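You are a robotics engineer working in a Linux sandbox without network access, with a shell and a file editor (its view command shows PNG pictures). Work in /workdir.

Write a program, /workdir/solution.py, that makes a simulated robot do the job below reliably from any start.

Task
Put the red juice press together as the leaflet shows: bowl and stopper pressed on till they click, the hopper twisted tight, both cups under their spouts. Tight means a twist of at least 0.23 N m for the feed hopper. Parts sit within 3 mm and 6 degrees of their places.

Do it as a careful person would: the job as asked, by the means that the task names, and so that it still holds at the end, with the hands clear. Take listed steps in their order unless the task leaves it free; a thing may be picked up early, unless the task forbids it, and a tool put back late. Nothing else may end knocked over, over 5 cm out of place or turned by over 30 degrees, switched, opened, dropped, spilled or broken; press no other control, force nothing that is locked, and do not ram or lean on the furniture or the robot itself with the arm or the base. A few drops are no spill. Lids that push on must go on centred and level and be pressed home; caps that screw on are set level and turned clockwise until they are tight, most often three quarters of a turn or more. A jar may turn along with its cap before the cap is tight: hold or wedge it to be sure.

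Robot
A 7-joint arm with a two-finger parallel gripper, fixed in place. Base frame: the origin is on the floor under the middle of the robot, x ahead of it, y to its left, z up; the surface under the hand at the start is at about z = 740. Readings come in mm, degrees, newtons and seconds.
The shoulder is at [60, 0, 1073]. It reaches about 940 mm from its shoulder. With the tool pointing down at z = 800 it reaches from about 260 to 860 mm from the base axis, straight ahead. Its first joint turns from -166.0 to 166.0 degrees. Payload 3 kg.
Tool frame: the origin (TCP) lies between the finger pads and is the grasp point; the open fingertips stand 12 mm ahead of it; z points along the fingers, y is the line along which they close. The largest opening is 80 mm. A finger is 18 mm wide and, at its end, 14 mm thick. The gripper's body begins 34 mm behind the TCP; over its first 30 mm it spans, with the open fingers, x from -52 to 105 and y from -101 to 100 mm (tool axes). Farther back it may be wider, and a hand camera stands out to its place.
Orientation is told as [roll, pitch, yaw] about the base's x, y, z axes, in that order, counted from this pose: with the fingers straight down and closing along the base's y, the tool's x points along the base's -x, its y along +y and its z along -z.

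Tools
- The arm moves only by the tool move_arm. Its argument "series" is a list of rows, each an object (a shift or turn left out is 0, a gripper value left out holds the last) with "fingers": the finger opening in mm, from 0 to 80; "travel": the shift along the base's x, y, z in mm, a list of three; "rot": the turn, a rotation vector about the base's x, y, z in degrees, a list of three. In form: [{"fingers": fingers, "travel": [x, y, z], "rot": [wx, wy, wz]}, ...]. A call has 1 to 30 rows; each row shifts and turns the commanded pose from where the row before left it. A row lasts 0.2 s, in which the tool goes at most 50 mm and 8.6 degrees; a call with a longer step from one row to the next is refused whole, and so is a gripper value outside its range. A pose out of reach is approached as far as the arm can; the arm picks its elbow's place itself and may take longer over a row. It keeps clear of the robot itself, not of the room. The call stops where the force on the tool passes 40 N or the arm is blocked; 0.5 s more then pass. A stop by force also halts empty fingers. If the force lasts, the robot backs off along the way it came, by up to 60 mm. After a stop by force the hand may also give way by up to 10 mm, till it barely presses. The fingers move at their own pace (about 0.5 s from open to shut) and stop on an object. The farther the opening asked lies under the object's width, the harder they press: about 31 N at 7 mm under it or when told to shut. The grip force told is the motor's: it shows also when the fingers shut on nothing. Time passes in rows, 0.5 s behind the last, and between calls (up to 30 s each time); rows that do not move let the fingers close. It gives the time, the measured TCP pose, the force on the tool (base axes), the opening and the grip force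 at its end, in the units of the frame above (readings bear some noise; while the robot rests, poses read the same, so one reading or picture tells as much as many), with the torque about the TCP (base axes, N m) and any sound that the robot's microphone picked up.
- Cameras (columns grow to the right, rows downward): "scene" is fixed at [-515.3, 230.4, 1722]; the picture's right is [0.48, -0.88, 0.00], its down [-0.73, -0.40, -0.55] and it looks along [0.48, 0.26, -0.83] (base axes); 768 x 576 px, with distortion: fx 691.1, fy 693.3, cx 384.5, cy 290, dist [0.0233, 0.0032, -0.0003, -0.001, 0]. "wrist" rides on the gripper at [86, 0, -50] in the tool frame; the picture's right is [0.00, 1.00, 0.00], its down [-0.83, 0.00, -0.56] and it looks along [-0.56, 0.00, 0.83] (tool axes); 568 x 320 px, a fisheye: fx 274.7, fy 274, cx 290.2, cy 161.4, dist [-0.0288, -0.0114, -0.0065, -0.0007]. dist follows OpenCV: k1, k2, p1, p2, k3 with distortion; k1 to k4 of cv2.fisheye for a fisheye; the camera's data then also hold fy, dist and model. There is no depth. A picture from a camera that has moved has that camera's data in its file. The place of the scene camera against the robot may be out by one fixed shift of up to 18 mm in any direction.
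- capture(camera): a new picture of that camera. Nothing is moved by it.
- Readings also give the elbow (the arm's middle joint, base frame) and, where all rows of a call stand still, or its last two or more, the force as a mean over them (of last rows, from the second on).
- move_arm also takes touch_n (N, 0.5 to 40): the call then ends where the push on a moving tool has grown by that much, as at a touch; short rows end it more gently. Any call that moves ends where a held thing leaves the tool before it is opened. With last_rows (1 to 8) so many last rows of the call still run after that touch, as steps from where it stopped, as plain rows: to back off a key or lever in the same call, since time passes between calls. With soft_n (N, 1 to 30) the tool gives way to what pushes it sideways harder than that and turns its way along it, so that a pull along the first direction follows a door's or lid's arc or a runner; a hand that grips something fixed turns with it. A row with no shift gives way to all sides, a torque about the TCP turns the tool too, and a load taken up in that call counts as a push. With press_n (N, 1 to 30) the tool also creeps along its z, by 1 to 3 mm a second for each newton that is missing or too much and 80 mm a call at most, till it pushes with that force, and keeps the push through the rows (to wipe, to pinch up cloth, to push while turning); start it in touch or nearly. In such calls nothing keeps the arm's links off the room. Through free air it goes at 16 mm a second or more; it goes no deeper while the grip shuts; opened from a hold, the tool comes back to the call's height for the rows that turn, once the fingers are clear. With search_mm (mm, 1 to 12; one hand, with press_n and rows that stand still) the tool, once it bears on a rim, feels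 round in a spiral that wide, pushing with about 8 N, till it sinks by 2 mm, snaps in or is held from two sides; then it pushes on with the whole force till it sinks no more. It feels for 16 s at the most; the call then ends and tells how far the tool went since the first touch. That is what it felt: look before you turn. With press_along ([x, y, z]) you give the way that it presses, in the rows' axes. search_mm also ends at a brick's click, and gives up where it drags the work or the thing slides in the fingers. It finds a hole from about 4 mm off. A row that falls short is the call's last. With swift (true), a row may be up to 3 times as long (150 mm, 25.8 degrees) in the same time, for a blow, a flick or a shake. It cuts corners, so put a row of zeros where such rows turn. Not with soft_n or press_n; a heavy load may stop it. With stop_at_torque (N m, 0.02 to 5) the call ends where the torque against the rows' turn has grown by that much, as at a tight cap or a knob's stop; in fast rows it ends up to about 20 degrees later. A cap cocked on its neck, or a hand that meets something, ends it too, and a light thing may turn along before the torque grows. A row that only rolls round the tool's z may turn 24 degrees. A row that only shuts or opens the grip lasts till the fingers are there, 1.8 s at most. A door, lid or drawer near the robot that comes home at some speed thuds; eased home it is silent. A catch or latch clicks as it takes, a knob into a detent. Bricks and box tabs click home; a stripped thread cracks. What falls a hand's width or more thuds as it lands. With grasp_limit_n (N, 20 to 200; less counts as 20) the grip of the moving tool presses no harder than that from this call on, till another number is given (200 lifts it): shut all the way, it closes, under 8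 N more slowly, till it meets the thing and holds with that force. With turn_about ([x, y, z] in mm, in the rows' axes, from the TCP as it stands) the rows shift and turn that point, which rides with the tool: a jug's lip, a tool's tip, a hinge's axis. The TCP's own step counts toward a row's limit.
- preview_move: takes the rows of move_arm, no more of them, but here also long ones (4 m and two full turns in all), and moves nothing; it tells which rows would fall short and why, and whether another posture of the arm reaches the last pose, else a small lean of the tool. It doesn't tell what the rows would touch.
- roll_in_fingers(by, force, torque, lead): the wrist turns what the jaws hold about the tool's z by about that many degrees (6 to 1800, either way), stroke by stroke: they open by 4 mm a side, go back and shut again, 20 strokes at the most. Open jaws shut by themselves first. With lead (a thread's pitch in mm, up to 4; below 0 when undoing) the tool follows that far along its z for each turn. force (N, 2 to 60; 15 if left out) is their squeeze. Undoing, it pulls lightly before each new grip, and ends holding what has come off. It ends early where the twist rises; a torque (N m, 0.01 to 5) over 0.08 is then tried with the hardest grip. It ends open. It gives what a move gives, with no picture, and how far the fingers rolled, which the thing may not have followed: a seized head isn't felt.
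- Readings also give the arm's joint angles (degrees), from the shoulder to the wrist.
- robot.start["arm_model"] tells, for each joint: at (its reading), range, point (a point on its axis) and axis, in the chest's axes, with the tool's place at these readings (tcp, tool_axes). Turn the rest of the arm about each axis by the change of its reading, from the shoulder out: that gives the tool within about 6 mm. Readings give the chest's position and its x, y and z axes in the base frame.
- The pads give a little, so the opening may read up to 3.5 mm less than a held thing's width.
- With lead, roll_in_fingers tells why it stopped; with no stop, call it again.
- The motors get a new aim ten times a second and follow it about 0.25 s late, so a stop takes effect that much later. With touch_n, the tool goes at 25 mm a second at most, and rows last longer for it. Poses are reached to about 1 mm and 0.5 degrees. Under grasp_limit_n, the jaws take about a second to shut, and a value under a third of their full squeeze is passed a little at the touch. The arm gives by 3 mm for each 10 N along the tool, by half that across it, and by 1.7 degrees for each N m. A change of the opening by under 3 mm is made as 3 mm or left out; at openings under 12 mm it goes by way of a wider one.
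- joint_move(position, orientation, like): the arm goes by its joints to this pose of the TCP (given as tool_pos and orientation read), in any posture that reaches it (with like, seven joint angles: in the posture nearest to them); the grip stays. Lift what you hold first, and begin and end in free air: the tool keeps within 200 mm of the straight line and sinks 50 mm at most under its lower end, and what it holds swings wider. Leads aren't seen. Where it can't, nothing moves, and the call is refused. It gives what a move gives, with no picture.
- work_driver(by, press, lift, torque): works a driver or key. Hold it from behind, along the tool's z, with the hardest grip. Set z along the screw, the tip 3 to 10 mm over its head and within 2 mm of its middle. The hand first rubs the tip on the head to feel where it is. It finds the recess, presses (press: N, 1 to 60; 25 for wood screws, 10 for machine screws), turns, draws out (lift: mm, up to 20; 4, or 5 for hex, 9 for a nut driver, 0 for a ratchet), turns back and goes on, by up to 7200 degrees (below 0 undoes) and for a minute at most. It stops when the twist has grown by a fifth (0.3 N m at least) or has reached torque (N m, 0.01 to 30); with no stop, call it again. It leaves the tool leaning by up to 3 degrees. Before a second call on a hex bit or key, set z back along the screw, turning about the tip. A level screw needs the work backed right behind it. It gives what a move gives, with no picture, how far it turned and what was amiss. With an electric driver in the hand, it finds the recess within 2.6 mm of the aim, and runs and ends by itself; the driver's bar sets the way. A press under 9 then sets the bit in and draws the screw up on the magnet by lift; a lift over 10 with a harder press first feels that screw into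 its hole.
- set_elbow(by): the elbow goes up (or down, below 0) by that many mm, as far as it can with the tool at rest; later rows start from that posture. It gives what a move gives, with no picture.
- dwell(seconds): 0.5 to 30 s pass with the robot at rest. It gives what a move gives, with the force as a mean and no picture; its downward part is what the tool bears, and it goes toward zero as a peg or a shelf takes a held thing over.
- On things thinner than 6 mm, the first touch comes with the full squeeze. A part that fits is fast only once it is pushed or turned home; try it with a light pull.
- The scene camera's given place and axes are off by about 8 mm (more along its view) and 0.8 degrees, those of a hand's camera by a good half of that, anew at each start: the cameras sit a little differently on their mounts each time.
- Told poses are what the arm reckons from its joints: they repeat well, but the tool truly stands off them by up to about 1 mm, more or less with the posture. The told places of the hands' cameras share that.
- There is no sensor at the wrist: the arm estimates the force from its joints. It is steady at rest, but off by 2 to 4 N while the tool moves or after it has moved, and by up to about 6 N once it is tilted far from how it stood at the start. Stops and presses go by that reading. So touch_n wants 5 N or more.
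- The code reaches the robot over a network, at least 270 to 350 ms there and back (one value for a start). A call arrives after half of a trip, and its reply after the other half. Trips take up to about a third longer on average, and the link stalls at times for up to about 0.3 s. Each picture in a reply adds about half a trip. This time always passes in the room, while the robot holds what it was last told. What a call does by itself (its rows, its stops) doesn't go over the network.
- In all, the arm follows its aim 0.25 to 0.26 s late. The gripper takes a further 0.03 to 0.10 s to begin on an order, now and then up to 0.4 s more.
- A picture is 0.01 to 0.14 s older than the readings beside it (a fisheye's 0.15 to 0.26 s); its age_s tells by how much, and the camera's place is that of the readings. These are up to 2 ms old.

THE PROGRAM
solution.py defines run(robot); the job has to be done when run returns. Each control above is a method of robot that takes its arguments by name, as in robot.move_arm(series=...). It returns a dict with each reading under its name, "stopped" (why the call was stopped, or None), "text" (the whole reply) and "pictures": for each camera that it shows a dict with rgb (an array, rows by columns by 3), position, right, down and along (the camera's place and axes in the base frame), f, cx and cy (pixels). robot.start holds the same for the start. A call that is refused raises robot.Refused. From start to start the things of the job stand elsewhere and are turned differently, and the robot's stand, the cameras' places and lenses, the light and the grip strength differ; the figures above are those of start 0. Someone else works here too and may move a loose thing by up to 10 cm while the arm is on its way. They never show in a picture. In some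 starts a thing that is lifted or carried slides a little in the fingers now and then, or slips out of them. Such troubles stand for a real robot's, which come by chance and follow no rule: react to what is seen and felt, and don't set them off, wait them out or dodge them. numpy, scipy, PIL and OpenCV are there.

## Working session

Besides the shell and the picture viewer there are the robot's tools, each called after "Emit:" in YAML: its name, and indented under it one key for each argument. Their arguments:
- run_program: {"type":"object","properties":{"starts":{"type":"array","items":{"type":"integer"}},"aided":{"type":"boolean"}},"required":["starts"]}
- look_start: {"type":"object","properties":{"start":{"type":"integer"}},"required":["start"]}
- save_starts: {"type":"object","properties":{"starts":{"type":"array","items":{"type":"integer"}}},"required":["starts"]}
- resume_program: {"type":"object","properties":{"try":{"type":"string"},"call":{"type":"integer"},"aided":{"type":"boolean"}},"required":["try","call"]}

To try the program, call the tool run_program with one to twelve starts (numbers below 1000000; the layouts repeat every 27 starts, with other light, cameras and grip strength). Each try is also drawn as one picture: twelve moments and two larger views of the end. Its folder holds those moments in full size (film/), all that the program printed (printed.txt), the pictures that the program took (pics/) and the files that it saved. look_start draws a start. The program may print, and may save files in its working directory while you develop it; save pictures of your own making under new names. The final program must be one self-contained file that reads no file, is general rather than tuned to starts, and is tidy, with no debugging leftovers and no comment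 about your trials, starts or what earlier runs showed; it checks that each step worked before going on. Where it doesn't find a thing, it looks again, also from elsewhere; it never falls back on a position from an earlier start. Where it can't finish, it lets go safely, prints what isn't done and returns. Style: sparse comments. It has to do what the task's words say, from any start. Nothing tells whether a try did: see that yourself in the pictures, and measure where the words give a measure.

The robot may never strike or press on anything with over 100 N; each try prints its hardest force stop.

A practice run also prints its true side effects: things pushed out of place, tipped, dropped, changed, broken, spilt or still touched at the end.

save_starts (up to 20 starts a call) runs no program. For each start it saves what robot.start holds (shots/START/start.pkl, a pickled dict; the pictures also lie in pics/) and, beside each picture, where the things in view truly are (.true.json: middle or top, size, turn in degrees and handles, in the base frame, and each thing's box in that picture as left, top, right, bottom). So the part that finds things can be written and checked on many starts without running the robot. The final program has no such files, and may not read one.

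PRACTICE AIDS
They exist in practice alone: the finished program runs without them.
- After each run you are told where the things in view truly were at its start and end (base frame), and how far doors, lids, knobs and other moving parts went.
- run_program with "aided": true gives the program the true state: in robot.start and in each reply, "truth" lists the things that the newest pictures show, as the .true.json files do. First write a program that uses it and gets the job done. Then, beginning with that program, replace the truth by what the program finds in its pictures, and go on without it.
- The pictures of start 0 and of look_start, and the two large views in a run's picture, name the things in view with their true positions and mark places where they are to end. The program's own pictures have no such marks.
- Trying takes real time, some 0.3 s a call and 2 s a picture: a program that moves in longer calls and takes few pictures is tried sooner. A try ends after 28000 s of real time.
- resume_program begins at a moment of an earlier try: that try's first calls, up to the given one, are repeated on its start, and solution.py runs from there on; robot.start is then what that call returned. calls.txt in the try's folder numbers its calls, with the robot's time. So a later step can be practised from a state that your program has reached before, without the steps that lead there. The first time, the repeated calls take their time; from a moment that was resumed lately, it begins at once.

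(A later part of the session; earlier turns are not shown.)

```bash
cd /workdir; cat src/8_job.py
```

```text
# ---------------------------------------------------------------- the job

class Job:
    def __init__(self, robot):
        self.robot, self.arm, self.mount, self.cast = robot, Arm(robot), np.zeros(6), np.zeros(3)
        self.bench = Bench(self.arm.kinematics)
        self.held, self.grip, self.in_hand, self.as_seen = None, None, None, None
        self.twists, self.squint = 0, 0.0

    # ------------------------------------------------------------ moving

    def body(self):
        """The hand and what it holds, as points in tool axes."""
        hand = hand_skin(round(self.arm.reply['opening']))
        return np.vstack([hand, np.float32(carry(self.in_hand, self.held.shape.skin))]) if self.held else hand

    def routes(self, goal):
        """Ways over everything, the lowest first: straight up, then round the shoulder to above the goal."""
        start, body, rises = self.arm.aim, self.body(), (0, 25, 55, 90, 130, 180, 240, 310)

        def is_clear(poses):
            points = carry(np.float32(poses), body)
            return (points[..., 2].min() > 850 and self.bench.clearance(points, self.held, 25).min() > 20
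                    and self.bench.arm_room(self.arm.kinematics.solve(np.array(poses))[0], self.held).min() > 25)

        ups, downs = ([shifted(T, UP * rise) for rise in rises if is_clear([shifted(T, UP * rise)])] for T in (start, goal))
        for up, down in sorted(product(ups, downs), key=lambda ends: ends[0][2, 3] + ends[1][2, 3]):
            if is_clear(self.arm.arc(up, down, 4)):
                yield [up, *self.arm.arc(up, down)]

    def way_to(self, goal, beyond=()):
        if not self.arm.is_at(self.arm.aim, 2):
            self.arm.sync(self.arm.tool)
        return next((way for way in islice(self.routes(goal), 3) if self.arm.can_follow([*way, goal, *beyond])), None)

    def follow(self, way, goal):
        arm, speed = self.arm, 25 if self.held else 40
        stopped = not arm.is_at(way[0], 2) and arm.move(way[0], speed=speed) or arm.move(*way[1:], speed=speed)
        if stopped or not arm.is_at(way[-1], 15):
            raise Trouble('the arm was stopped on its way')
        arm.raise_elbow()
        arm.sync(arm.tool)
        if way[-1][2, 3] - goal[2, 3] > 1 or not arm.is_at(goal, 3):
            if arm.move(goal, speed=10, touch_n=8):
                raise Trouble('something is in the way')
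            arm.sync(arm.tool)
        if not arm.is_at(goal, 4):
            raise Trouble('the arm fell short')

    def travel(self, goal, beyond=()):
        """Goes to a pose in free air, in a posture from which the poses beyond are in reach."""
        way = self.way_to(goal, beyond)
        if way is None:
            self.change_posture(goal)
            way = self.way_to(goal, beyond)
        if way is None:
            raise Trouble('the arm finds no way there')
        self.follow(way, goal)

    def best_tool(self, tools, opening, subject):
        costs = self.bench.judge(np.array(tools), hand_skin(opening), subject, rise=40)
        if not np.isfinite(costs).any():
            raise Trouble('the hand has no room')
        return tools[costs.argmin()]

    def change_posture(self, goal):
        arm = self.arm

        def high(T):
            place = arm.kinematics.shoulder + polar(np.clip(arm.distance(T[:3, 3]), 430, 600), arm.bearing(T[:3, 3]))
            return pose([*place[:2], 1130], T[:3, :3])

        arm.move(shifted(arm.aim, UP * np.clip(1090 - arm.aim[2, 3], 0, 300)))
        arm.move(high(arm.aim))
        if not arm.change_posture(high(goal), arm.kinematics.solve(high(goal)[None])[0][0]):
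            arm.change_posture(high(goal))

    # ------------------------------------------------------------ looking

    def picture(self):
        view = View(self.arm.capture('wrist'), self.mount, self.arm.tool, self.arm.reply['opening'])
        view.colour -= self.cast
        return view

    def look_at(self, point, count, distance, subject=None):
        tools = self.bench.viewpoints(point, count, distance, self.body(), subject, 0.6 if self.held else 0.0)
        views = []
        for tool in tools if self.arm.reply['joint angles'][6] > -45 else tools[::-1]:
            way = self.way_to(tool)
            if way is None:
                continue
            self.follow(way, tool)
            views.append(self.picture())
            if self.held:
                views[-1].mask(carry(views[-1].tool @ self.in_hand, self.held.shape.skin))
        if len(views) < min(2, len(tools)):
            for tool in tools[:2]:
                self.travel(tool)
                views.append(self.picture())
        return views

    def search_motor(self, views, near, reach):
        poses = [pose([*near[:2], TABLE], rz(yaw)) for yaw in range(0, 360, 10)]
        _, T = best_match(MOTOR, poses, grid(reach, 8), views, 4)
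        return fit(MOTOR, T, views, [10, 10, 2, 0, 0, 6], (16, 8))

    def find_motor(self):
        arm, bench = self.arm, self.bench
        for swerve in (0, 35, -70, 35):
            if swerve:
                self.travel(turned(arm.aim, swerve, arm.kinematics.shoulder))
            for spot in red_spots(arm.capture('scene'), 795)[:2]:
                bearing = arm.bearing(spot)
                bench.fence([spot + polar(260, bearing + side) for side in (-100, 100)])
                views = self.look_at(spot, 3, 330)
                T, quality = self.search_motor(views, spot, 130)
                debug('motor', T, quality, match(MOTOR, T, views))
                if quality > 0.3:
                    bench.motor.pose = T
                    return views
        raise Trouble('the motor was not found')

    def find_leaflet(self, views):
        place = self.bench.motor.pose[:3, 3]
        bearing = self.arm.bearing(place)
        poses = [pose(tile + place + polar(250, bearing), rz(bearing + yaw)) for tile in grid(400, 180) for yaw in range(-150, -29, 6)]
        score, T = best_match(LEAFLET, poses, grid(90, 12), views, 5)
        debug('leaflet', T, score)
        if score > 0.06:
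            self.bench.leaflet.pose = fit(LEAFLET, T, views, [15, 15, 1, 0, 0, 5], (16, 8))[0]

    def sweep(self):
        """Pictures of the table to either side of the motor."""
        place = self.bench.motor.pose[:3, 3]
        bearing = self.arm.bearing(place)
        return [view for side in (-98, 98) for view in self.look_at(place + polar(300, bearing + side, 40), 3, 360)]

    def calibrate(self):
        """Finds the motor, the leaflet and how the camera sits on its mount; gives pictures of the whole table."""
        bench = self.bench
        for _ in range(3):
            self.mount[:] = 0
            views = self.find_motor()
            place = bench.motor.pose[:3, 3]
            bearing = self.arm.bearing(place)
            bench.fence([place + polar(radius, bearing + side) for radius, side in ((300, -100), (170, -30), (170, 30), (300, 100))])
            views += self.sweep()
            self.find_leaflet(views)
            views += self.look_at(place + UP * 55, 5, 240)
            bench.motor.pose, _ = fit(MOTOR, bench.motor.pose, views, [8, 8, 1.2, 0, 0, 4, 4, 4, 5, 0.6, 0.6, 0.6], (12, 8, 5, 3, 3))
            debug('calibrated', bench.motor.pose, self.mount)
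            # The first and the last picture disagree if the motor was moved in between.
            if min(fit(MOTOR, bench.motor.pose, [view], [0] * 6, (3,))[1] for view in (views[0], views[-1])) > 0.33:
                break
        return views

    def survey(self):
        bench, views = self.bench, self.calibrate()
        place, self.cast = bench.motor.pose[:3, 3], colour_cast(bench.motor.pose, views)
        for view in views:
            view.colour -= self.cast
            view.mask_fingers()
        for any_way_up, least in ((False, 0.12), (True, 0.08)):
            for part in sorted(bench.parts, key=lambda part: part.shape in (PULP_CUP, PUSHER, CAGE)):
                if part.pose is None:
                    score, T = bench.detect(part, views, place, 720, any_way_up)
                    if score > least:
                        part.pose, part.home = T, carry(T, part.shape.middle)
                    debug('survey', part, T, score)
        homes = [part.home for part in bench.parts if part.home is not None]
        bench.fence(homes + [place + polar(110, angle) for angle in range(0, 360, 45)])

    def locate(self, part):
        """Finds a part exactly, on the table or on the press; gives the pictures that show it."""
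        bench, ruled_out = self.bench, []
        if part.pose is None and part.misses:
            part.pose = bench.seat(part)
        if bench.is_on_press(part):
            views = self.examine(part)
            if part.pose is not None:
                return views
        for _ in range(4):
            if part.pose is None:
                self.search(part, ruled_out)
            expected = part.middle
            views = self.look_at(expected, 3, 150 if part.shape is STOPPER else 210, part)
            score, T = bench.detect(part, views, expected, 135)
            debug('locate', part, T, score)
            part.pose = T if score > part.least_score else None
            if part.pose is None:
                ruled_out.append(expected)
                part.misses += 1
                part.lost_at = None if len(ruled_out) > 1 else expected
            elif apart(part.middle, expected) < 30:
                self.check_neighbours(part, views)
                return views
        raise Trouble('it was not found')

    def examine(self, part):
        """Looks for the part on the press, and whether it is properly in its seat."""
        bench = self.bench
        views = self.check_motor(3, part)
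        score, T = bench.detect_on_press(part, views)
        # An empty seat has round edges of its own, which match a little.
        is_there = score > (0.043 if part.shape is AUGER else 0.075)
        part.seated = is_there and bench.is_seated(part, T) and (part.is_fast or not part.clicks)
        part.pose = bench.seat(part) if part.seated else T if is_there else None
        part.lost_at = bench.seat(part)[:3, 3]
        debug('verify', part, T, score, part.seated)
        return views

    def search(self, part, ruled_out):
        bench = self.bench
        for centre, reach in [(part.lost_at, 260)] * (part.lost_at is not None) + [(bench.motor.middle, 760)]:
            if reach < 300:
                views = self.look_at(np.r_[centre[:2], 770], 4, 330)
            else:
                views = self.sweep() + self.look_at(centre, 4, 330)
            score, part.pose = bench.detect(part, views, centre, reach, ruled_out=ruled_out)
            debug('search', part, part.pose, score)
            if score > 0.7 * part.least_score:
                return
        part.pose, part.misses = None, part.misses + 1
        raise Trouble('it was not found')

    def check_neighbours(self, part, views):
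        for other in self.bench.parts:
            if other is part or other.seated or other.pose is None or apart(other.middle, part.middle) > 300:
                continue
            score = match(other.shape, other.pose, views)
            if score < 0.15:
                better, T = self.bench.detect(other, views, other.middle, 125, False)
                if better > max(0.12, 1.5 * score):
                    other.pose = T
                    debug('neighbour', other, T, better, score)

    def check_motor(self, count=3, subject=None):
        """Looks at the press and follows it if it has moved."""
        bench = self.bench
        for _ in range(3):
            point = bench.motor.pose[:3, 3] + UP * 80
            views = self.look_at((point + subject.middle) / 2 if subject else point, count, 240, subject)
            T, quality = fit(MOTOR, bench.motor.pose, views, [2, 2, 0.3, 0, 0, 1], (6, 3, 3))
            debug('check motor', T, quality)
            if quality > 0.35:
                bench.shift_motor(T)
                return views
            T, quality = self.search_motor(views, bench.motor.pose[:3, 3], 130)
            if quality > 0.3:
                bench.shift_motor(T)
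        raise Trouble('the motor is not where it was')

    def inspect(self):
        """Measures how the part has slid or swung in the fingers since it was last seen there."""
        view, part = self.picture(), self.held
        tool = view.tool
        self.arm.sync(tool)
        expected, hinge = tool @ self.as_seen, (carry(tool, UP * self.grip.ahead), rz(heading(tool[:3, 1]) - 90))
        T, quality = fit(part.shape, expected, [view], [0.3, 0.15, 0.2, 0.1, 3 if part.shape is AUGER else 0.2, 0.3], (3, 3), *hinge)
        swings = 0.5 if part.shape is STOPPER else 4
        fits = [fit(part.shape, shifted(expected, -UP * drop), [view], [play, 0.3, 4, 0.5, swings, 1], (24, 10, 4, 3), *hinge)
                for drop, play in ((0, 0.3), (12, 3))]
        slid, better = max(fits, key=lambda found: found[1])
        seen = inverse(tool) @ (slid if better > max(0.25, 1.2 * quality + 0.02) else T)
        self.in_hand, self.as_seen = seen @ inverse(self.as_seen) @ self.in_hand, seen
        debug('inspect', part, tool @ self.in_hand, quality, better, (slid - expected)[:3, 3])
        view.mask(carry(tool @ seen, part.shape.skin))
        return view

    # ------------------------------------------------------------ handling

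    def pick(self, part, grip, grasp, views):
        arm = self.arm
        arm.fingers(grip.loose)
        self.travel(backed(part.pose @ grasp, 45), [part.pose @ grasp])
        view = self.picture()
        debug('aim', (view.tool - arm.aim)[:3, 3], (arm.tool - arm.aim)[:3, 3])
        arm.sync(view.tool)
        T, quality = fit(part.shape, part.pose, [view], [3, 3, 0.5, 0, 0, 0], (8, 3))
        debug('before grasp', part, T, quality, match(part.shape, T, [view]), T[:3, 3] - part.pose[:3, 3])
        if quality < 0.16 or apart(T[:3, 3], part.pose[:3, 3]) > 4:
            raise Trouble('it has moved')
        part.pose, _ = self.bench.refine(part, part.pose, views + [view], (3,))
        debug('grasp', part, part.pose)
        tool = part.pose @ grasp
        arm.move(backed(tool, 38), speed=5)
        blocked = arm.touch(tool[:3, 3], 5) and not arm.is_at(tool, 4.5)
        if not blocked:
            arm.fingers(grip.tight)
        debug('gripped', arm.reply['opening'], arm.force)
        if blocked or abs(arm.reply['opening'] - grip.width) > grip.play:
            arm.fingers(grip.loose)
            arm.move(backed(arm.aim, 45), speed=15)
            raise Trouble('the grasp did not take')
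        shortfall = (tool - arm.aim)[:3, 3] @ tool[:3, 2]
        self.held, self.grip, self.in_hand, arm.held_width = part, grip, inverse(backed(grasp, shortfall)), arm.reply['opening']
        part.seated, part.misses = False, 0
        view = self.picture()
        T, quality = fit(part.shape, view.tool @ self.in_hand, [view], [1, 0.5, 1, 0, 0, 0], (6, 3), frame=tool[:3, :3])
        self.as_seen = inverse(view.tool) @ T
< truncated lines 303-334 >
...l, force=6, least=-12):
        """Lowers the part till it touches, or to the least height; tells how high it is then over the goal."""
        place = self.arm.aim[:3, 3] - UP * ((self.arm.aim @ self.in_hand - goal)[2, 3] - least)
        self.arm.touch(place, 1 if self.held.clicks else 3, force)
        debug('lowered', self.height_over(goal), self.arm.force, bool(self.arm.reply['stopped']))
        return self.height_over(goal)

    def set_down(self, goal):
        self.bring(goal, 30)
        self.square_up(goal, 25)
        self.lower(goal)
        self.let_go()

    def feel_in(self, goal):
        """Lowers the part to its seat; where it meets a rim, it is lifted and tried a little to the side."""
        arm, part, middle = self.arm, self.held, self.arm.aim
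        # The hopper is let go just above its thread, which would otherwise jerk the bowl out of its catch.
        least = 5.8 if part.shape is HOPPER else -12
        allowed = {BOWL: 4.5, CAGE: 9, AUGER: 19, HOPPER: 7, PUSHER: 8, STOPPER: 4}.get(part.shape, 2.8)
        allowed += 1.2 * (part.seat[2, 3] > 100 and not self.bowl_is_fast)
        height = self.lower(goal, 6, least)
        if height > allowed and arm.reply['stopped']:
            height = self.lower(goal, 10, least)
        for radius, angle in product((1.3, 2.6), (0, 180, 60, 240, 120, 300)):
            if height <= allowed or height < part.rim - 3 or (part.shape is STOPPER and arm.popped):
                break
            up = shifted(arm.aim, UP * 5)
            arm.move(up, pose([*(middle[:3, 3] + polar(radius, angle))[:2], up[2, 3]], middle[:3, :3]), speed=5)
            height = self.lower(goal, 9 if part.shape is STOPPER else 6, least)
        return height <= allowed

    def turn_onto_shaft(self, goal):
        arm = self.arm
        sense = 1 if arm.reply['joint angles'][6] > -45 else -1
        for angle in (24, 24, 24, -12, 12, -24, -24):
            height = self.height_over(goal)
            if height > 1.8:
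                arm.twist(angle * sense * (1 if height > 10 else -0.4), (arm.aim @ self.in_hand)[:3, 3], 8, 0.3)
        arm.ease_off()
        debug('auger', self.height_over(goal))
        return self.height_over(goal) < 2.8

    def insert(self, part, goal):
        """Brings the part in the hand to its seat, presses it till it clicks if it has a catch, and lets go of it."""
        arm, bench = self.arm, self.bench
        offset = inverse(bench.motor.pose) @ goal
        from_side = bench.is_overhung(part)
        entrance, height = shifted(offset, offset[:3, 3] * [0.5, 0.5, 0] * from_side), part.entry + (4 if from_side else 15)
        for _ in range(2):
            view = self.bring(bench.motor.pose @ entrance, part.entry + 25)
            T, quality = fit(MOTOR, bench.motor.pose, [view], [2, 2, 0.3, 0, 0, 1], (6, 3))
            debug('motor', T, quality, T[:3, 3] - bench.motor.pose[:3, 3])
            if quality < 0.25 or apart(T[:3, 3], bench.motor.pose[:3, 3]) > 3:
                self.check_motor()
                goal = bench.motor.pose @ offset
                self.bring(bench.motor.pose @ entrance, part.entry + 25)
            self.square_up(bench.motor.pose @ entrance, height)
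            way_out, snaps = arm.aim, arm.snaps
            if from_side:
                self.square_up(goal, height)
            arm.popped &= part.shape is not BOWL
            if self.feel_in(goal) and (part.shape is not AUGER or self.turn_onto_shaft(goal)):
                if part.clicks and arm.snaps == snaps and not arm.popped:
                    arm.press_home()
                debug('inserted', part, arm.tool @ self.in_hand, self.height_over(goal))
                self.let_go()
                if part.clicks:
                    part.is_fast = arm.snaps > snaps
                return
            arm.move(shifted(arm.aim, UP * (height - self.height_over(goal))), way_out, speed=8)
            if part.shape is STOPPER and arm.popped:
                break
        raise Trouble('it does not go in')

    # ------------------------------------------------------------ making things fast

    @property
    def bowl_is_fast(self):
        return self.bench.bowl.is_fast and not self.arm.popped

    def centre_fingers(self):
        """Shifts the open fingers till the hopper's tube is midway between them."""
        for _ in range(3):
            view = self.picture()
            T, _ = fit(HOPPER, self.bench.hopper.pose, [view], [1, 1, 1, 0, 0, 0], (4, 3))
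            off = carry(inverse(view.tool) @ T, UP * 50)[1] - self.squint
            debug('centre', off, _)
            if abs(off) < 0.4:
                break
            self.arm.move(shifted(self.arm.aim, view.tool[:3, 1] * np.clip(0.8 * off, -1.5, 1.5)))

    @contextmanager
    def holding_hopper(self, angle):
        """Grips the hopper's tube so that it can be turned by that angle; gives its axis."""
        arm, hopper = self.arm, self.bench.hopper
        axis = hopper.pose[:3, 3]
        yaws = arm.bearing(axis) + 40 - angle / 2 + np.array([0] if abs(angle) > 100 else [0, -40, 40])
        tool = self.best_tool([pose(axis + UP * 55, tool_axes(yaw, lean)) for yaw in yaws for lean in range(-45, 46, 9)], 80, hopper)
        arm.fingers(80)
        self.travel(backed(tool, 50), [turned(tool, share * angle, axis) for share in (0, 0.5, 1)])
        view = self.picture()
        arm.sync(view.tool)
        T, quality = fit(HOPPER, hopper.pose, [view], [1, 1, 2, 0, 0, 0], (6, 3))
        debug('hopper', hopper, T, quality, between(tool[:3, 2], -UP))
        if quality < 0.3 or apart(T[:2, 3], axis[:2]) > 3:
            hopper.seated = False
            raise Trouble('the hopper is not on the bowl')
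        tool = shifted(tool, (T[:3, 3] - axis) * [0.6, 0.6, 0])
        arm.move(backed(tool, 45))
        if arm.touch(tool[:3, 3], 5):
            arm.move(backed(tool, 50), speed=12)
            raise Trouble('the fingers do not go round the hopper')
        # A slight push from the side pops the bowl's catch, so the palm holds it down while the fingers shut.
        self.centre_fingers()
        axis = arm.aim[:3, 3]
        if arm.touch(axis - UP * 20, 2):
            arm.bear_down(18)
        for opening in (57, 54, 51, 48, 0):
            arm.fingers(opening)
        debug('gripped', arm.reply['opening'], arm.force, arm.reply['torque'], arm.tool[:3, 3] - hopper.pose[:3, 3])
        try:
            yield axis
        finally:
            arm.ease_off()
            arm.fingers(80)
            arm.move(backed(arm.aim, 65), speed=12)

    def measure_bowl(self):
        """The angle by which the bowl's spouts stand off from the cups; the stopper's seat follows that."""
        views, seat = self.check_motor(4), self.bench.seat(self.bench.bowl)
        _, T = best_match(BOWL, [seat @ pose(axes=rz(yaw)) for yaw in range(-180, 180, 4)], np.zeros((1, 3)), views, 2)
        T, _ = fit(BOWL, fit_turn(BOWL, T, views)[0], views, [0.5, 0.5, 1, 0, 0, 4], (3,))
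        debug('bowl', self.bench.bowl, T)
        skew = wrap(heading(T[:3, 0]) - heading(seat[:3, 0]))
        self.bench.stopper.seat[:2, 3] = rz(skew)[:2, :2] @ SOCKET
        return skew

    def secure_bowl(self):
        """Closes the bowl's catch anew: a lift by the hopper's thread cocks it, and it takes as the thread lets go."""
        arm, bench = self.arm, self.bench
        if bench.pusher.seated:
            self.put_aside(bench.pusher, self.examine(bench.pusher))
        angle, back = np.clip(-self.measure_bowl(), -60, 60), 110 if self.twists else 50
        bench.bowl.is_fast = bench.hopper.is_fast = False
        with self.holding_hopper(angle + back) as axis:
            if not self.twists:
                arm.twist(-40, axis, 5, 0.5)
            arm.pull_up(4)
            arm.move(*[turned(arm.aim, share * angle, axis) for share in np.linspace(0, 1, int(abs(angle) / 4) + 2)[1:]])
            arm.touch(arm.aim[:3, 3] + arm.pushing() * 25, 1, 9)
            arm.popped, snaps = False, arm.snaps
            arm.bear_down(27)
            arm.twist(back, axis, 29, 2, 2)
        # Where no snap came, the thread may not be as was thought, so the other way is tried next.
        self.twists = int(arm.snaps == snaps and not self.twists)
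        bench.bowl.is_fast = arm.snaps > snaps and abs(self.measure_bowl()) < 4

    def creep_tight(self, axis, torque):
        """Turns the hopper slowly onto its stop, which is only believed when it is met twice."""
        arm, stopped_at = self.arm, None
        for _ in range(7):
            if not arm.popped and arm.twist(-12, axis, 10, torque, 0.4):
                if stopped_at is not None and arm.is_at(stopped_at, 3):
                    return True
                stopped_at = arm.tool
        return False

    def tighten(self):
        with self.holding_hopper(-160) as axis:
            if self.bowl_is_fast:
                self.twists += 1
                if self.twists == 1:
                    self.arm.twist(-78, axis, 10, 0.5)
                self.bench.hopper.is_fast = self.creep_tight(axis, max(0.36 - 0.02 * self.twists, 0.28))

    # ------------------------------------------------------------ the steps

    def draw_motor_near(self):
        """Drags the motor by its shaft till all its seats are in reach."""
        arm, bench, motor = self.arm, self.bench, self.bench.motor
        place = motor.pose[:3, 3]
        shifts = (polar(-length, arm.bearing(place) + side) for length in range(40, 161, 20) for side in (0, -25, 25))
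        shift = next((by for by in shifts if bench.clearance(carry(motor.pose, MOTOR.skin)[None] + by, motor)[0] > 10
                      and bench.seats_in_reach(shifted(motor.pose, by - 20 * unit(by)))), None)
        if shift is None:
            raise Trouble('there is no room to draw it nearer')
        tool = self.best_tool([pose(place + UP * 116, tool_axes(arm.bearing(place), lean)) for lean in (0, 10, 20)], 35, motor)
        arm.fingers(35)
        self.travel(backed(tool, 40), [tool, shifted(tool, shift)])
        if not arm.touch(tool[:3, 3], 5):
            arm.fingers(0)
            if arm.reply['opening'] > 8:
                arm.move(shifted(tool, shift), speed=2)
                bench.shift_motor(shifted(motor.pose, (arm.tool - tool)[:3, 3] * [1, 1, 0]))
            arm.fingers(35)
        arm.move(backed(arm.aim, 50), speed=12)
        motor.pose, _ = self.search_motor(self.look_at(motor.middle, 3, 260), motor.pose[:3, 3], 24)
        self.check_motor(4)

    def take(self, part, plan, views):
        grip, grasp, goal = plan
        debug('plan', grip.height, grip.radius, between(grasp[:3, 2], -UP), part.pose @ grasp, goal @ grasp)
        part.failed_grasps.append(part.pose @ grasp)
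        self.pick(part, grip, grasp, views)
        part.failed_grasps.clear()
        return goal

    def put_aside(self, part, views):
        plan = self.bench.plan_aside(part) or self.bench.plan_anyhow(part)
        if plan is None:
            part.failed_grasps.clear()
            raise Trouble('the hand cannot take it where it is')
        if not part.is_keyed and part.pose[2, 2] > 0.99 and apart(plan[2][:3, 3], part.pose[:3, 3]) < 20:
            raise Trouble('the hand has no room at its seat')
        self.set_down(self.take(part, plan, views))

    def fit_part(self, part):
        """A part that cannot go straight to its seat is put down in a better way first."""
        if part.shape is STOPPER and not self.bench.is_on_press(part):
            self.measure_bowl()
        views = self.locate(part)
        if part.seated:
            return
        plan = self.bench.plan(part, self.bench.seat_goals(part), part.entry + 40, 50 if self.bench.is_overhung(part) else 35)
        if plan is None:
            return self.put_aside(part, views)
        self.insert(part, self.take(part, plan, views))
        self.examine(part)

    def empty_hand(self):
        arm, bench, part = self.arm, self.bench, self.held
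        if arm.held_width is None:
            place = (arm.tool @ self.in_hand)[:3, 3]
            part.pose = bench.seat(part) if apart(place[:2], bench.seat(part)[:2, 3]) < 70 else None
            part.lost_at, self.held = place, None
            # What falls near a cup may knock it out of its ring, so that is looked at again.
            for cup in bench.cups:
                cup.seated &= apart(place[:2], bench.seat(cup)[:2, 3]) > 160
            arm.fingers(self.grip.loose)
            arm.note(self.robot.dwell(seconds=2))
            return
        for tilt in (0, *part.rests):
            goals = np.array([goal for goal, _ in bench.rest_goals(part, tilt)]).reshape(-1, 4, 4) @ part.spin_for(inverse(self.in_hand))
            costs = bench.judge_places(part, self.grip, goals @ inverse(self.in_hand), 60)
            if np.isfinite(costs).any():
                self.set_down(goals[costs.argmin()])
                self.check_motor()
                return
        raise Trouble('there is no place to put it down')

    def is_done(self, part):
        return part.seated and (self.bowl_is_fast if part.shape is BOWL else part.is_fast)

    def next_step(self):
        """What to do next, and to which part. A catch that opens under the inner parts is closed again by way of the hopper."""
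        bench = self.bench
        if self.held:
            return self.held, self.empty_hand
        if bench.hopper.seated and not self.bowl_is_fast:
            return bench.bowl, self.secure_bowl
        if not any(part.seated for part in bench.parts) and not bench.seats_in_reach(bench.motor.pose):
            return bench.motor, self.draw_motor_near
        for part in bench.parts:
            if not part.seated:
                return part, lambda: self.fit_part(part)
            if part is bench.hopper and not part.is_fast:
                return part, self.tighten
        return None, None

    def assemble(self):
        self.survey()
        tries = Counter()
        while True:
            part, step = self.next_step()
            if part is None or tries[part] > (20 if self.held else 16):
                return
            tries[part] += 1
            try:
                step()
            except (Trouble, self.robot.Refused) as trouble:
                print(f'{part.name}: {trouble}')

    def withdraw(self):
        """Leaves the hand empty and clear of everything."""
        arm = self.arm
        arm.held_width = None
        if self.held:
            self.lower(pose(UP * TABLE), least=0)
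            self.let_go()
        arm.move(shifted(arm.aim, UP * max(1160 - arm.aim[2, 3], 0)), speed=15)


def run(robot):
    job = Job(robot)
    for stage in (job.assemble, job.withdraw):
        try:
            stage()
        except (Trouble, robot.Refused) as trouble:
            print(trouble)
    left = [part.name for part in job.bench.parts if not job.is_done(part)]
    print('Not done: ' + ', '.join(left) if left else 'The juice press is assembled.')
```

```bash
cd /workdir; sed -n 298,340p src/8_job.py; cat src/5_arm.py
```

```text
        self.held, self.grip, self.in_hand, arm.held_width = part, grip, inverse(backed(grasp, shortfall)), arm.reply['opening']
        part.seated, part.misses = False, 0
        view = self.picture()
        T, quality = fit(part.shape, view.tool @ self.in_hand, [view], [1, 0.5, 1, 0, 0, 0], (6, 3), frame=tool[:3, :3])
        self.as_seen = inverse(view.tool) @ T
        if part.shape is HOPPER:
            self.twists, self.squint = 0, np.clip(carry(self.as_seen, UP * grip.height)[1], -0.5, 0.5)
        debug('as seen', part, T, quality, (self.as_seen - self.in_hand)[:3, 3])
        if arm.move(shifted(arm.aim, UP * 25), speed=8):
            raise Trouble('it is caught')
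        if arm.reply['opening'] > arm.held_width + 0.6:
            self.lower(part.pose)
            self.let_go()
            raise Trouble('it slides in the fingers')

    def let_go(self):
        arm, part = self.arm, self.held
        part.pose, self.held, arm.held_width = arm.tool @ self.in_hand, None, None
        arm.fingers(self.grip.loose)
        arm.sync(arm.tool)
        arm.move(backed(arm.aim, 45), speed=12)

    def height_over(self, goal):
        return (self.arm.tool @ self.in_hand)[2, 3] - goal[2, 3]

    def bring(self, goal, height):
        """Holds the part that high over the goal; gives the picture taken there."""
        self.travel(shifted(goal, UP * height) @ inverse(self.in_hand), [goal @ inverse(self.in_hand)])
        return self.inspect()

    def square_up(self, goal, height):
        tool = goal @ inverse(self.in_hand)
        if not np.isfinite(self.bench.judge_places(self.held, self.grip, shifted(tool, UP * 4)[None], 0)[0]):
            raise Trouble('it has slid too far in the fingers')
        self.arm.move(shifted(tool, UP * height), speed=10)

    def lower(self, goal, force=6, least=-12):
        """Lowers the part till it touches, or to the least height; tells how high it is then over the goal."""
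        place = self.arm.aim[:3, 3] - UP * ((self.arm.aim @ self.in_hand - goal)[2, 3] - least)
        self.arm.touch(place, 1 if self.held.clicks else 3, force)
        debug('lowered', self.height_over(goal), self.arm.force, bool(self.arm.reply['stopped']))
        return self.height_over(goal)



# ---------------------------------------------------------------- the arm

class Kinematics:
    def __init__(self, start):
        model, chest = start['arm_model'], np.array(start['chest axes']).T
        self.zero, self.range = np.array(model['at']), np.array(model['range'])
        self.points = np.array(model['point']) @ chest.T + start['chest position']
        self.axes = unit(np.array(model['axis']) @ chest.T)
        self.tcp = chest @ model['tcp'] + start['chest position']
        self.tool = chest @ np.array(model['tool_axes']).T
        self.shoulder = self.points[0]

    def forward(self, joints):
        R, t, points, axes = np.tile(np.eye(3), (len(joints), 1, 1)), np.zeros((len(joints), 3)), [], []
        for point, axis, angle in zip(self.points, self.axes, (joints - self.zero).T):
            points.append(R @ point + t)
            axes.append(R @ axis)
            R = R @ turn(angle[:, None] * axis)
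            t = points[-1] - R @ point
        return R @ self.tcp + t, R @ self.tool, np.stack(points, 1), np.stack(axes, 1)

    def links(self, joints):
        tcp, tool, points, axes = self.forward(joints)
        forearm = points[:, 5, None] - FOREARM[:, :1] * axes[:, 4, None] + FOREARM[:, 1:] * axes[:, 5, None]
        return np.concatenate([forearm, tcp[:, None] - tool[:, None, :, 2] * [[200], [250]]], 1)

    def solve(self, poses):
        """Elbow-up postures for the poses, and how many degrees each has to spare (below 0: out of reach)."""
        place, axes = poses[:, :3, 3], poses[:, :3, :3]
        joints = np.tile([0.0, 25, 0, 105, 0, 50, 0], (len(poses), 1))
        joints[:, 0] = heading(place - self.shoulder)
        joints[:, 6] = wrap(joints[:, 0] - yaw_and_swing(axes)[0], -45)
        for step in range(24):
            tcp, tool, points, hinges = self.forward(joints)
            error = np.c_[(place - tcp) / 300, np.radians(turn_of(axes @ tool.transpose(0, 2, 1)))]
            J = np.concatenate([np.cross(hinges, tcp[:, None] - points) / 300, hinges], 2).transpose(0, 2, 1)
            pull = -np.radians(joints) * [0, 0, 0.5, 0, 0.15, 0, 0] * (step < 18)
            wanted = error[..., None] - J @ pull[..., None]
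            move = pull + (J.transpose(0, 2, 1) @ np.linalg.solve(J @ J.transpose(0, 2, 1) + 2e-4 * np.eye(6), wanted))[..., 0]
            joints = joints + np.degrees(move * np.minimum(1, 0.4 / (np.abs(move).max(1, keepdims=True) + 1e-9)))
            joints[:, 3] = np.maximum(joints[:, 3], 30)
        low, high = self.range.T.copy()
        low[3:6], high[4] = (38, -100, 6), 100
        spare = np.minimum(joints - low, high - joints).min(1) - 4
        return joints, np.where(np.linalg.norm(error, axis=1) < 0.005, spare, -90)


class Arm:
    def __init__(self, robot):
        self.robot, self.kinematics = robot, Kinematics(robot.start)
        self.reply, self.held_width, self.snaps, self.popped = robot.start, None, 0, False
        self.aim = self.tool

    @property
    def tool(self):
        axes = Rotation.from_euler('xyz', self.reply['orientation'], degrees=True).as_matrix()
        return pose(self.reply['tool_pos'], axes @ FINGERS_DOWN)

    @property
    def force(self):
        return np.array(self.reply['ft_force'])

    def bearing(self, place):
        return heading(place - self.kinematics.shoulder)

    def distance(self, place):
        return np.linalg.norm((place - self.kinematics.shoulder)[..., :2], axis=-1)

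    def listen(self, reply):
        """A catch snaps as it takes and pops as it opens."""
        heard = str(reply.get('heard'))
        self.snaps += 'snap' in heard
        self.popped |= 'pop' in heard
        return reply

    def capture(self, camera):
        return self.listen(self.robot.capture(camera=camera))['pictures'][camera]

    def note(self, reply):
        self.reply = self.listen(reply)
        if reply['stopped'] or any(key.startswith('out of reach') for key in reply):
            self.aim = self.tool
        if self.held_width is not None and ('left the tool' in str(reply['stopped']) or abs(reply['opening'] - self.held_width) > 2.8):
            self.held_width = None
            raise Trouble('it slipped out of the fingers')
        return reply['stopped']

    def rows_to(self, poses, speed):
        rows, last = [], self.aim
        for T in poses:
            shift, spin = T[:3, 3] - last[:3, 3], turn_of(T[:3, :3] @ last[:3, :3].T)
            # Far round to the side, the elbow needs time to keep clear of the robot's body.
            slower = 2 if abs(self.bearing(T[:3, 3])) > 105 else 1
            count = int(slower * max(np.linalg.norm(shift) / speed, np.linalg.norm(spin) / 8.5)) + 1
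            rows += [{'travel': (shift / count).tolist(), 'rot': (spin / count).tolist()}] * count
            last = T
        return rows

    def move(self, *poses, speed=40, swerves=2, **options):
        """Goes straight from pose to pose; tells why it stopped, if it did."""
        rows = self.rows_to(poses, speed)
        self.aim = poses[-1]
        for first in range(0, len(rows), 30):
            if self.note(self.robot.move_arm(series=rows[first:first + 30], **options)):
                break
        if swerves and "robot's body" in str(self.reply['stopped']):
            # Lowering the elbow swings the forearm away from the robot's mast.
            self.note(self.robot.set_elbow(by=-30))
            nearest = np.argmin([max(self.offset(T)) for T in poses])
            return self.move(*poses[nearest:], speed=speed, swerves=swerves - 1, **options)
        return self.reply['stopped']

    def touch(self, place, speed, force=6):
        """Goes straight for the place, without turning; tells whether something stopped it."""
        start, way = self.aim, unit(place - self.aim[:3, 3])
        stopped = self.move(pose(place, start[:3, :3]), speed=speed, touch_n=force)
        if "row's line" in str(stopped):
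            self.aim = shifted(start, way * (way @ (self.tool - start)[:3, 3]))
        return bool(stopped)

    def sync(self, tool):
        """In free air the tool stands at its aim, so a reading corrects what is known of that."""
        share = 0.5 if self.is_at(self.aim, 1.5) else 1.0
        spin = turn(share * turn_of(tool[:3, :3] @ self.aim[:3, :3].T))
        self.aim = pose((self.aim + share * (tool - self.aim))[:3, 3], spin @ self.aim[:3, :3])

    def raise_elbow(self):
        """The elbow drifts sideways over many moves, but the room for the forearm is judged with it up."""
        joints = np.array([self.reply['joint angles'], self.kinematics.solve(self.aim[None])[0][0]])
        elbows = self.kinematics.forward(joints)[2][:, 3]
        # With the upper arm near the vertical, this would turn the shoulder half round.
        if apart(*elbows) > 60 and joints[:, 1].min() > 15:
            self.note(self.robot.set_elbow(by=100))

    def fingers(self, opening):
        """Moves the fingers and waits till they rest."""
        for _ in range(4):
            before = self.reply['opening']
            self.note(self.robot.move_arm(series=[{'fingers': float(opening)}]))
            if min(abs(self.reply['opening'] - before), abs(self.reply['opening'] - opening)) < 0.6:
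                break

    def pushing(self):
        """The way to press so that the yielding arm pushes straight down."""
        return unit(polar(-0.13, self.bearing(self.aim[:3, 3]), -1))

    def bear_down(self, force):
        """Pushes down from a touch, up to that force or till a catch takes."""
        snaps, idle = self.snaps, self.force[2]
        for _ in range(12):
            missing = min(force + idle, 35) - self.force[2]
            if missing < 2 or self.snaps > snaps or self.move(shifted(self.aim, self.pushing() * min(missing / 2.6, 3)), speed=2):
                break
        debug('pressed', self.tool[2, 3], self.force, self.snaps > snaps, self.force @ polar(1, self.bearing(self.aim[:3, 3])), self.distance(self.aim[:3, 3]))

    def press_home(self):
        """Presses till the catch takes; if it has not, a light push is kept, as it may take when the grip opens."""
        start, snaps = self.aim, self.snaps
        self.bear_down(33)
        self.move(pose([*start[:2, 3], self.tool[2, 3] + (0.5 if self.snaps > snaps else -2.5)], start[:3, :3]), speed=5)

    def pull_up(self, height):
        goal = self.tool[2, 3] + height
        for _ in range(14):
            if self.tool[2, 3] > goal or self.move(shifted(self.aim, -2 * self.pushing()), speed=1):
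                break

    def twist(self, angle, axis, force, torque, pace=3.0):
        """Turns the tool round an upright axis while it presses down; tells whether the torque stopped it."""
        count = int(np.ceil(abs(angle) / pace))
        poses = [turned(self.aim, angle * (i + 1) / count, axis) for i in range(count)]
        stopped = self.move(*poses, press_n=force, press_along=self.pushing().tolist(), stop_at_torque=torque)
        debug('twisted', self.tool, self.force, self.reply['torque'], str(stopped)[:30])
        return 'torque' in str(stopped)

    def ease_off(self):
        """Takes the push off after a twist."""
        for _ in range(4):
            if self.force[2] > 4:
                self.move(shifted(self.aim, -self.pushing() * (self.force[2] - 1) / 2.4), speed=5)
        self.aim = self.tool

    def can_follow(self, poses):
        rows = self.rows_to(poses, 400)
        try:
            return 'would fall short' not in self.listen(self.robot.preview_move(series=self.merged(rows)))
        except self.robot.Refused:
            return False

    @staticmethod
    def merged(rows):
        """Joins equal rows into long ones."""
        groups = []
        for row in rows:
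            if groups and groups[-1][0] is row:
                groups[-1][1] += 1
            else:
                groups.append([row, 1])
        return [{key: [v * count for v in row[key]] for key in row} for row, count in groups]

    def arc(self, start, goal, fineness=1):
        """Poses on a curve round the shoulder, turning the way that the last joint allows."""
        ends, shoulder = [], self.kinematics.shoulder
        joint7 = self.reply['joint angles'][6]
        for T, middle in ((start, -joint7), (goal, 45)):
            yaw, tip = yaw_and_swing(T[:3, :3])
            bearing = self.bearing(T[:3, 3])
            ends.append(np.r_[self.distance(T[:3, 3]), bearing, T[2, 3], wrap(yaw - bearing, middle), tip])
        count = int(fineness * (np.abs(ends[1] - ends[0])[:4] / [120, 12, 120, 40]).max()) + 1
        return [pose(polar(*v[:3]) + shoulder * [1, 1, 0], turn(v[4:]) @ tool_axes(v[1] + v[3]))
                for v in np.linspace(*ends, count + 1)[1:]]

    def change_posture(self, T, like=None):
        angles = Rotation.from_matrix(T[:3, :3] @ FINGERS_DOWN).as_euler('xyz', degrees=True)
        options = {} if like is None else {'like': like.tolist()}
        try:
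            reply = self.robot.joint_move(position=T[:3, 3].tolist(), orientation=angles.tolist(), **options)
        except self.robot.Refused:
            return False
        self.aim = T
        return not self.note(reply)

    def offset(self, T):
        return apart(self.tool[:3, 3], T[:3, 3]), np.linalg.norm(turn_of(self.tool[:3, :3] @ T[:3, :3].T))

    def is_at(self, T, within):
        return max(self.offset(T)) < within
```

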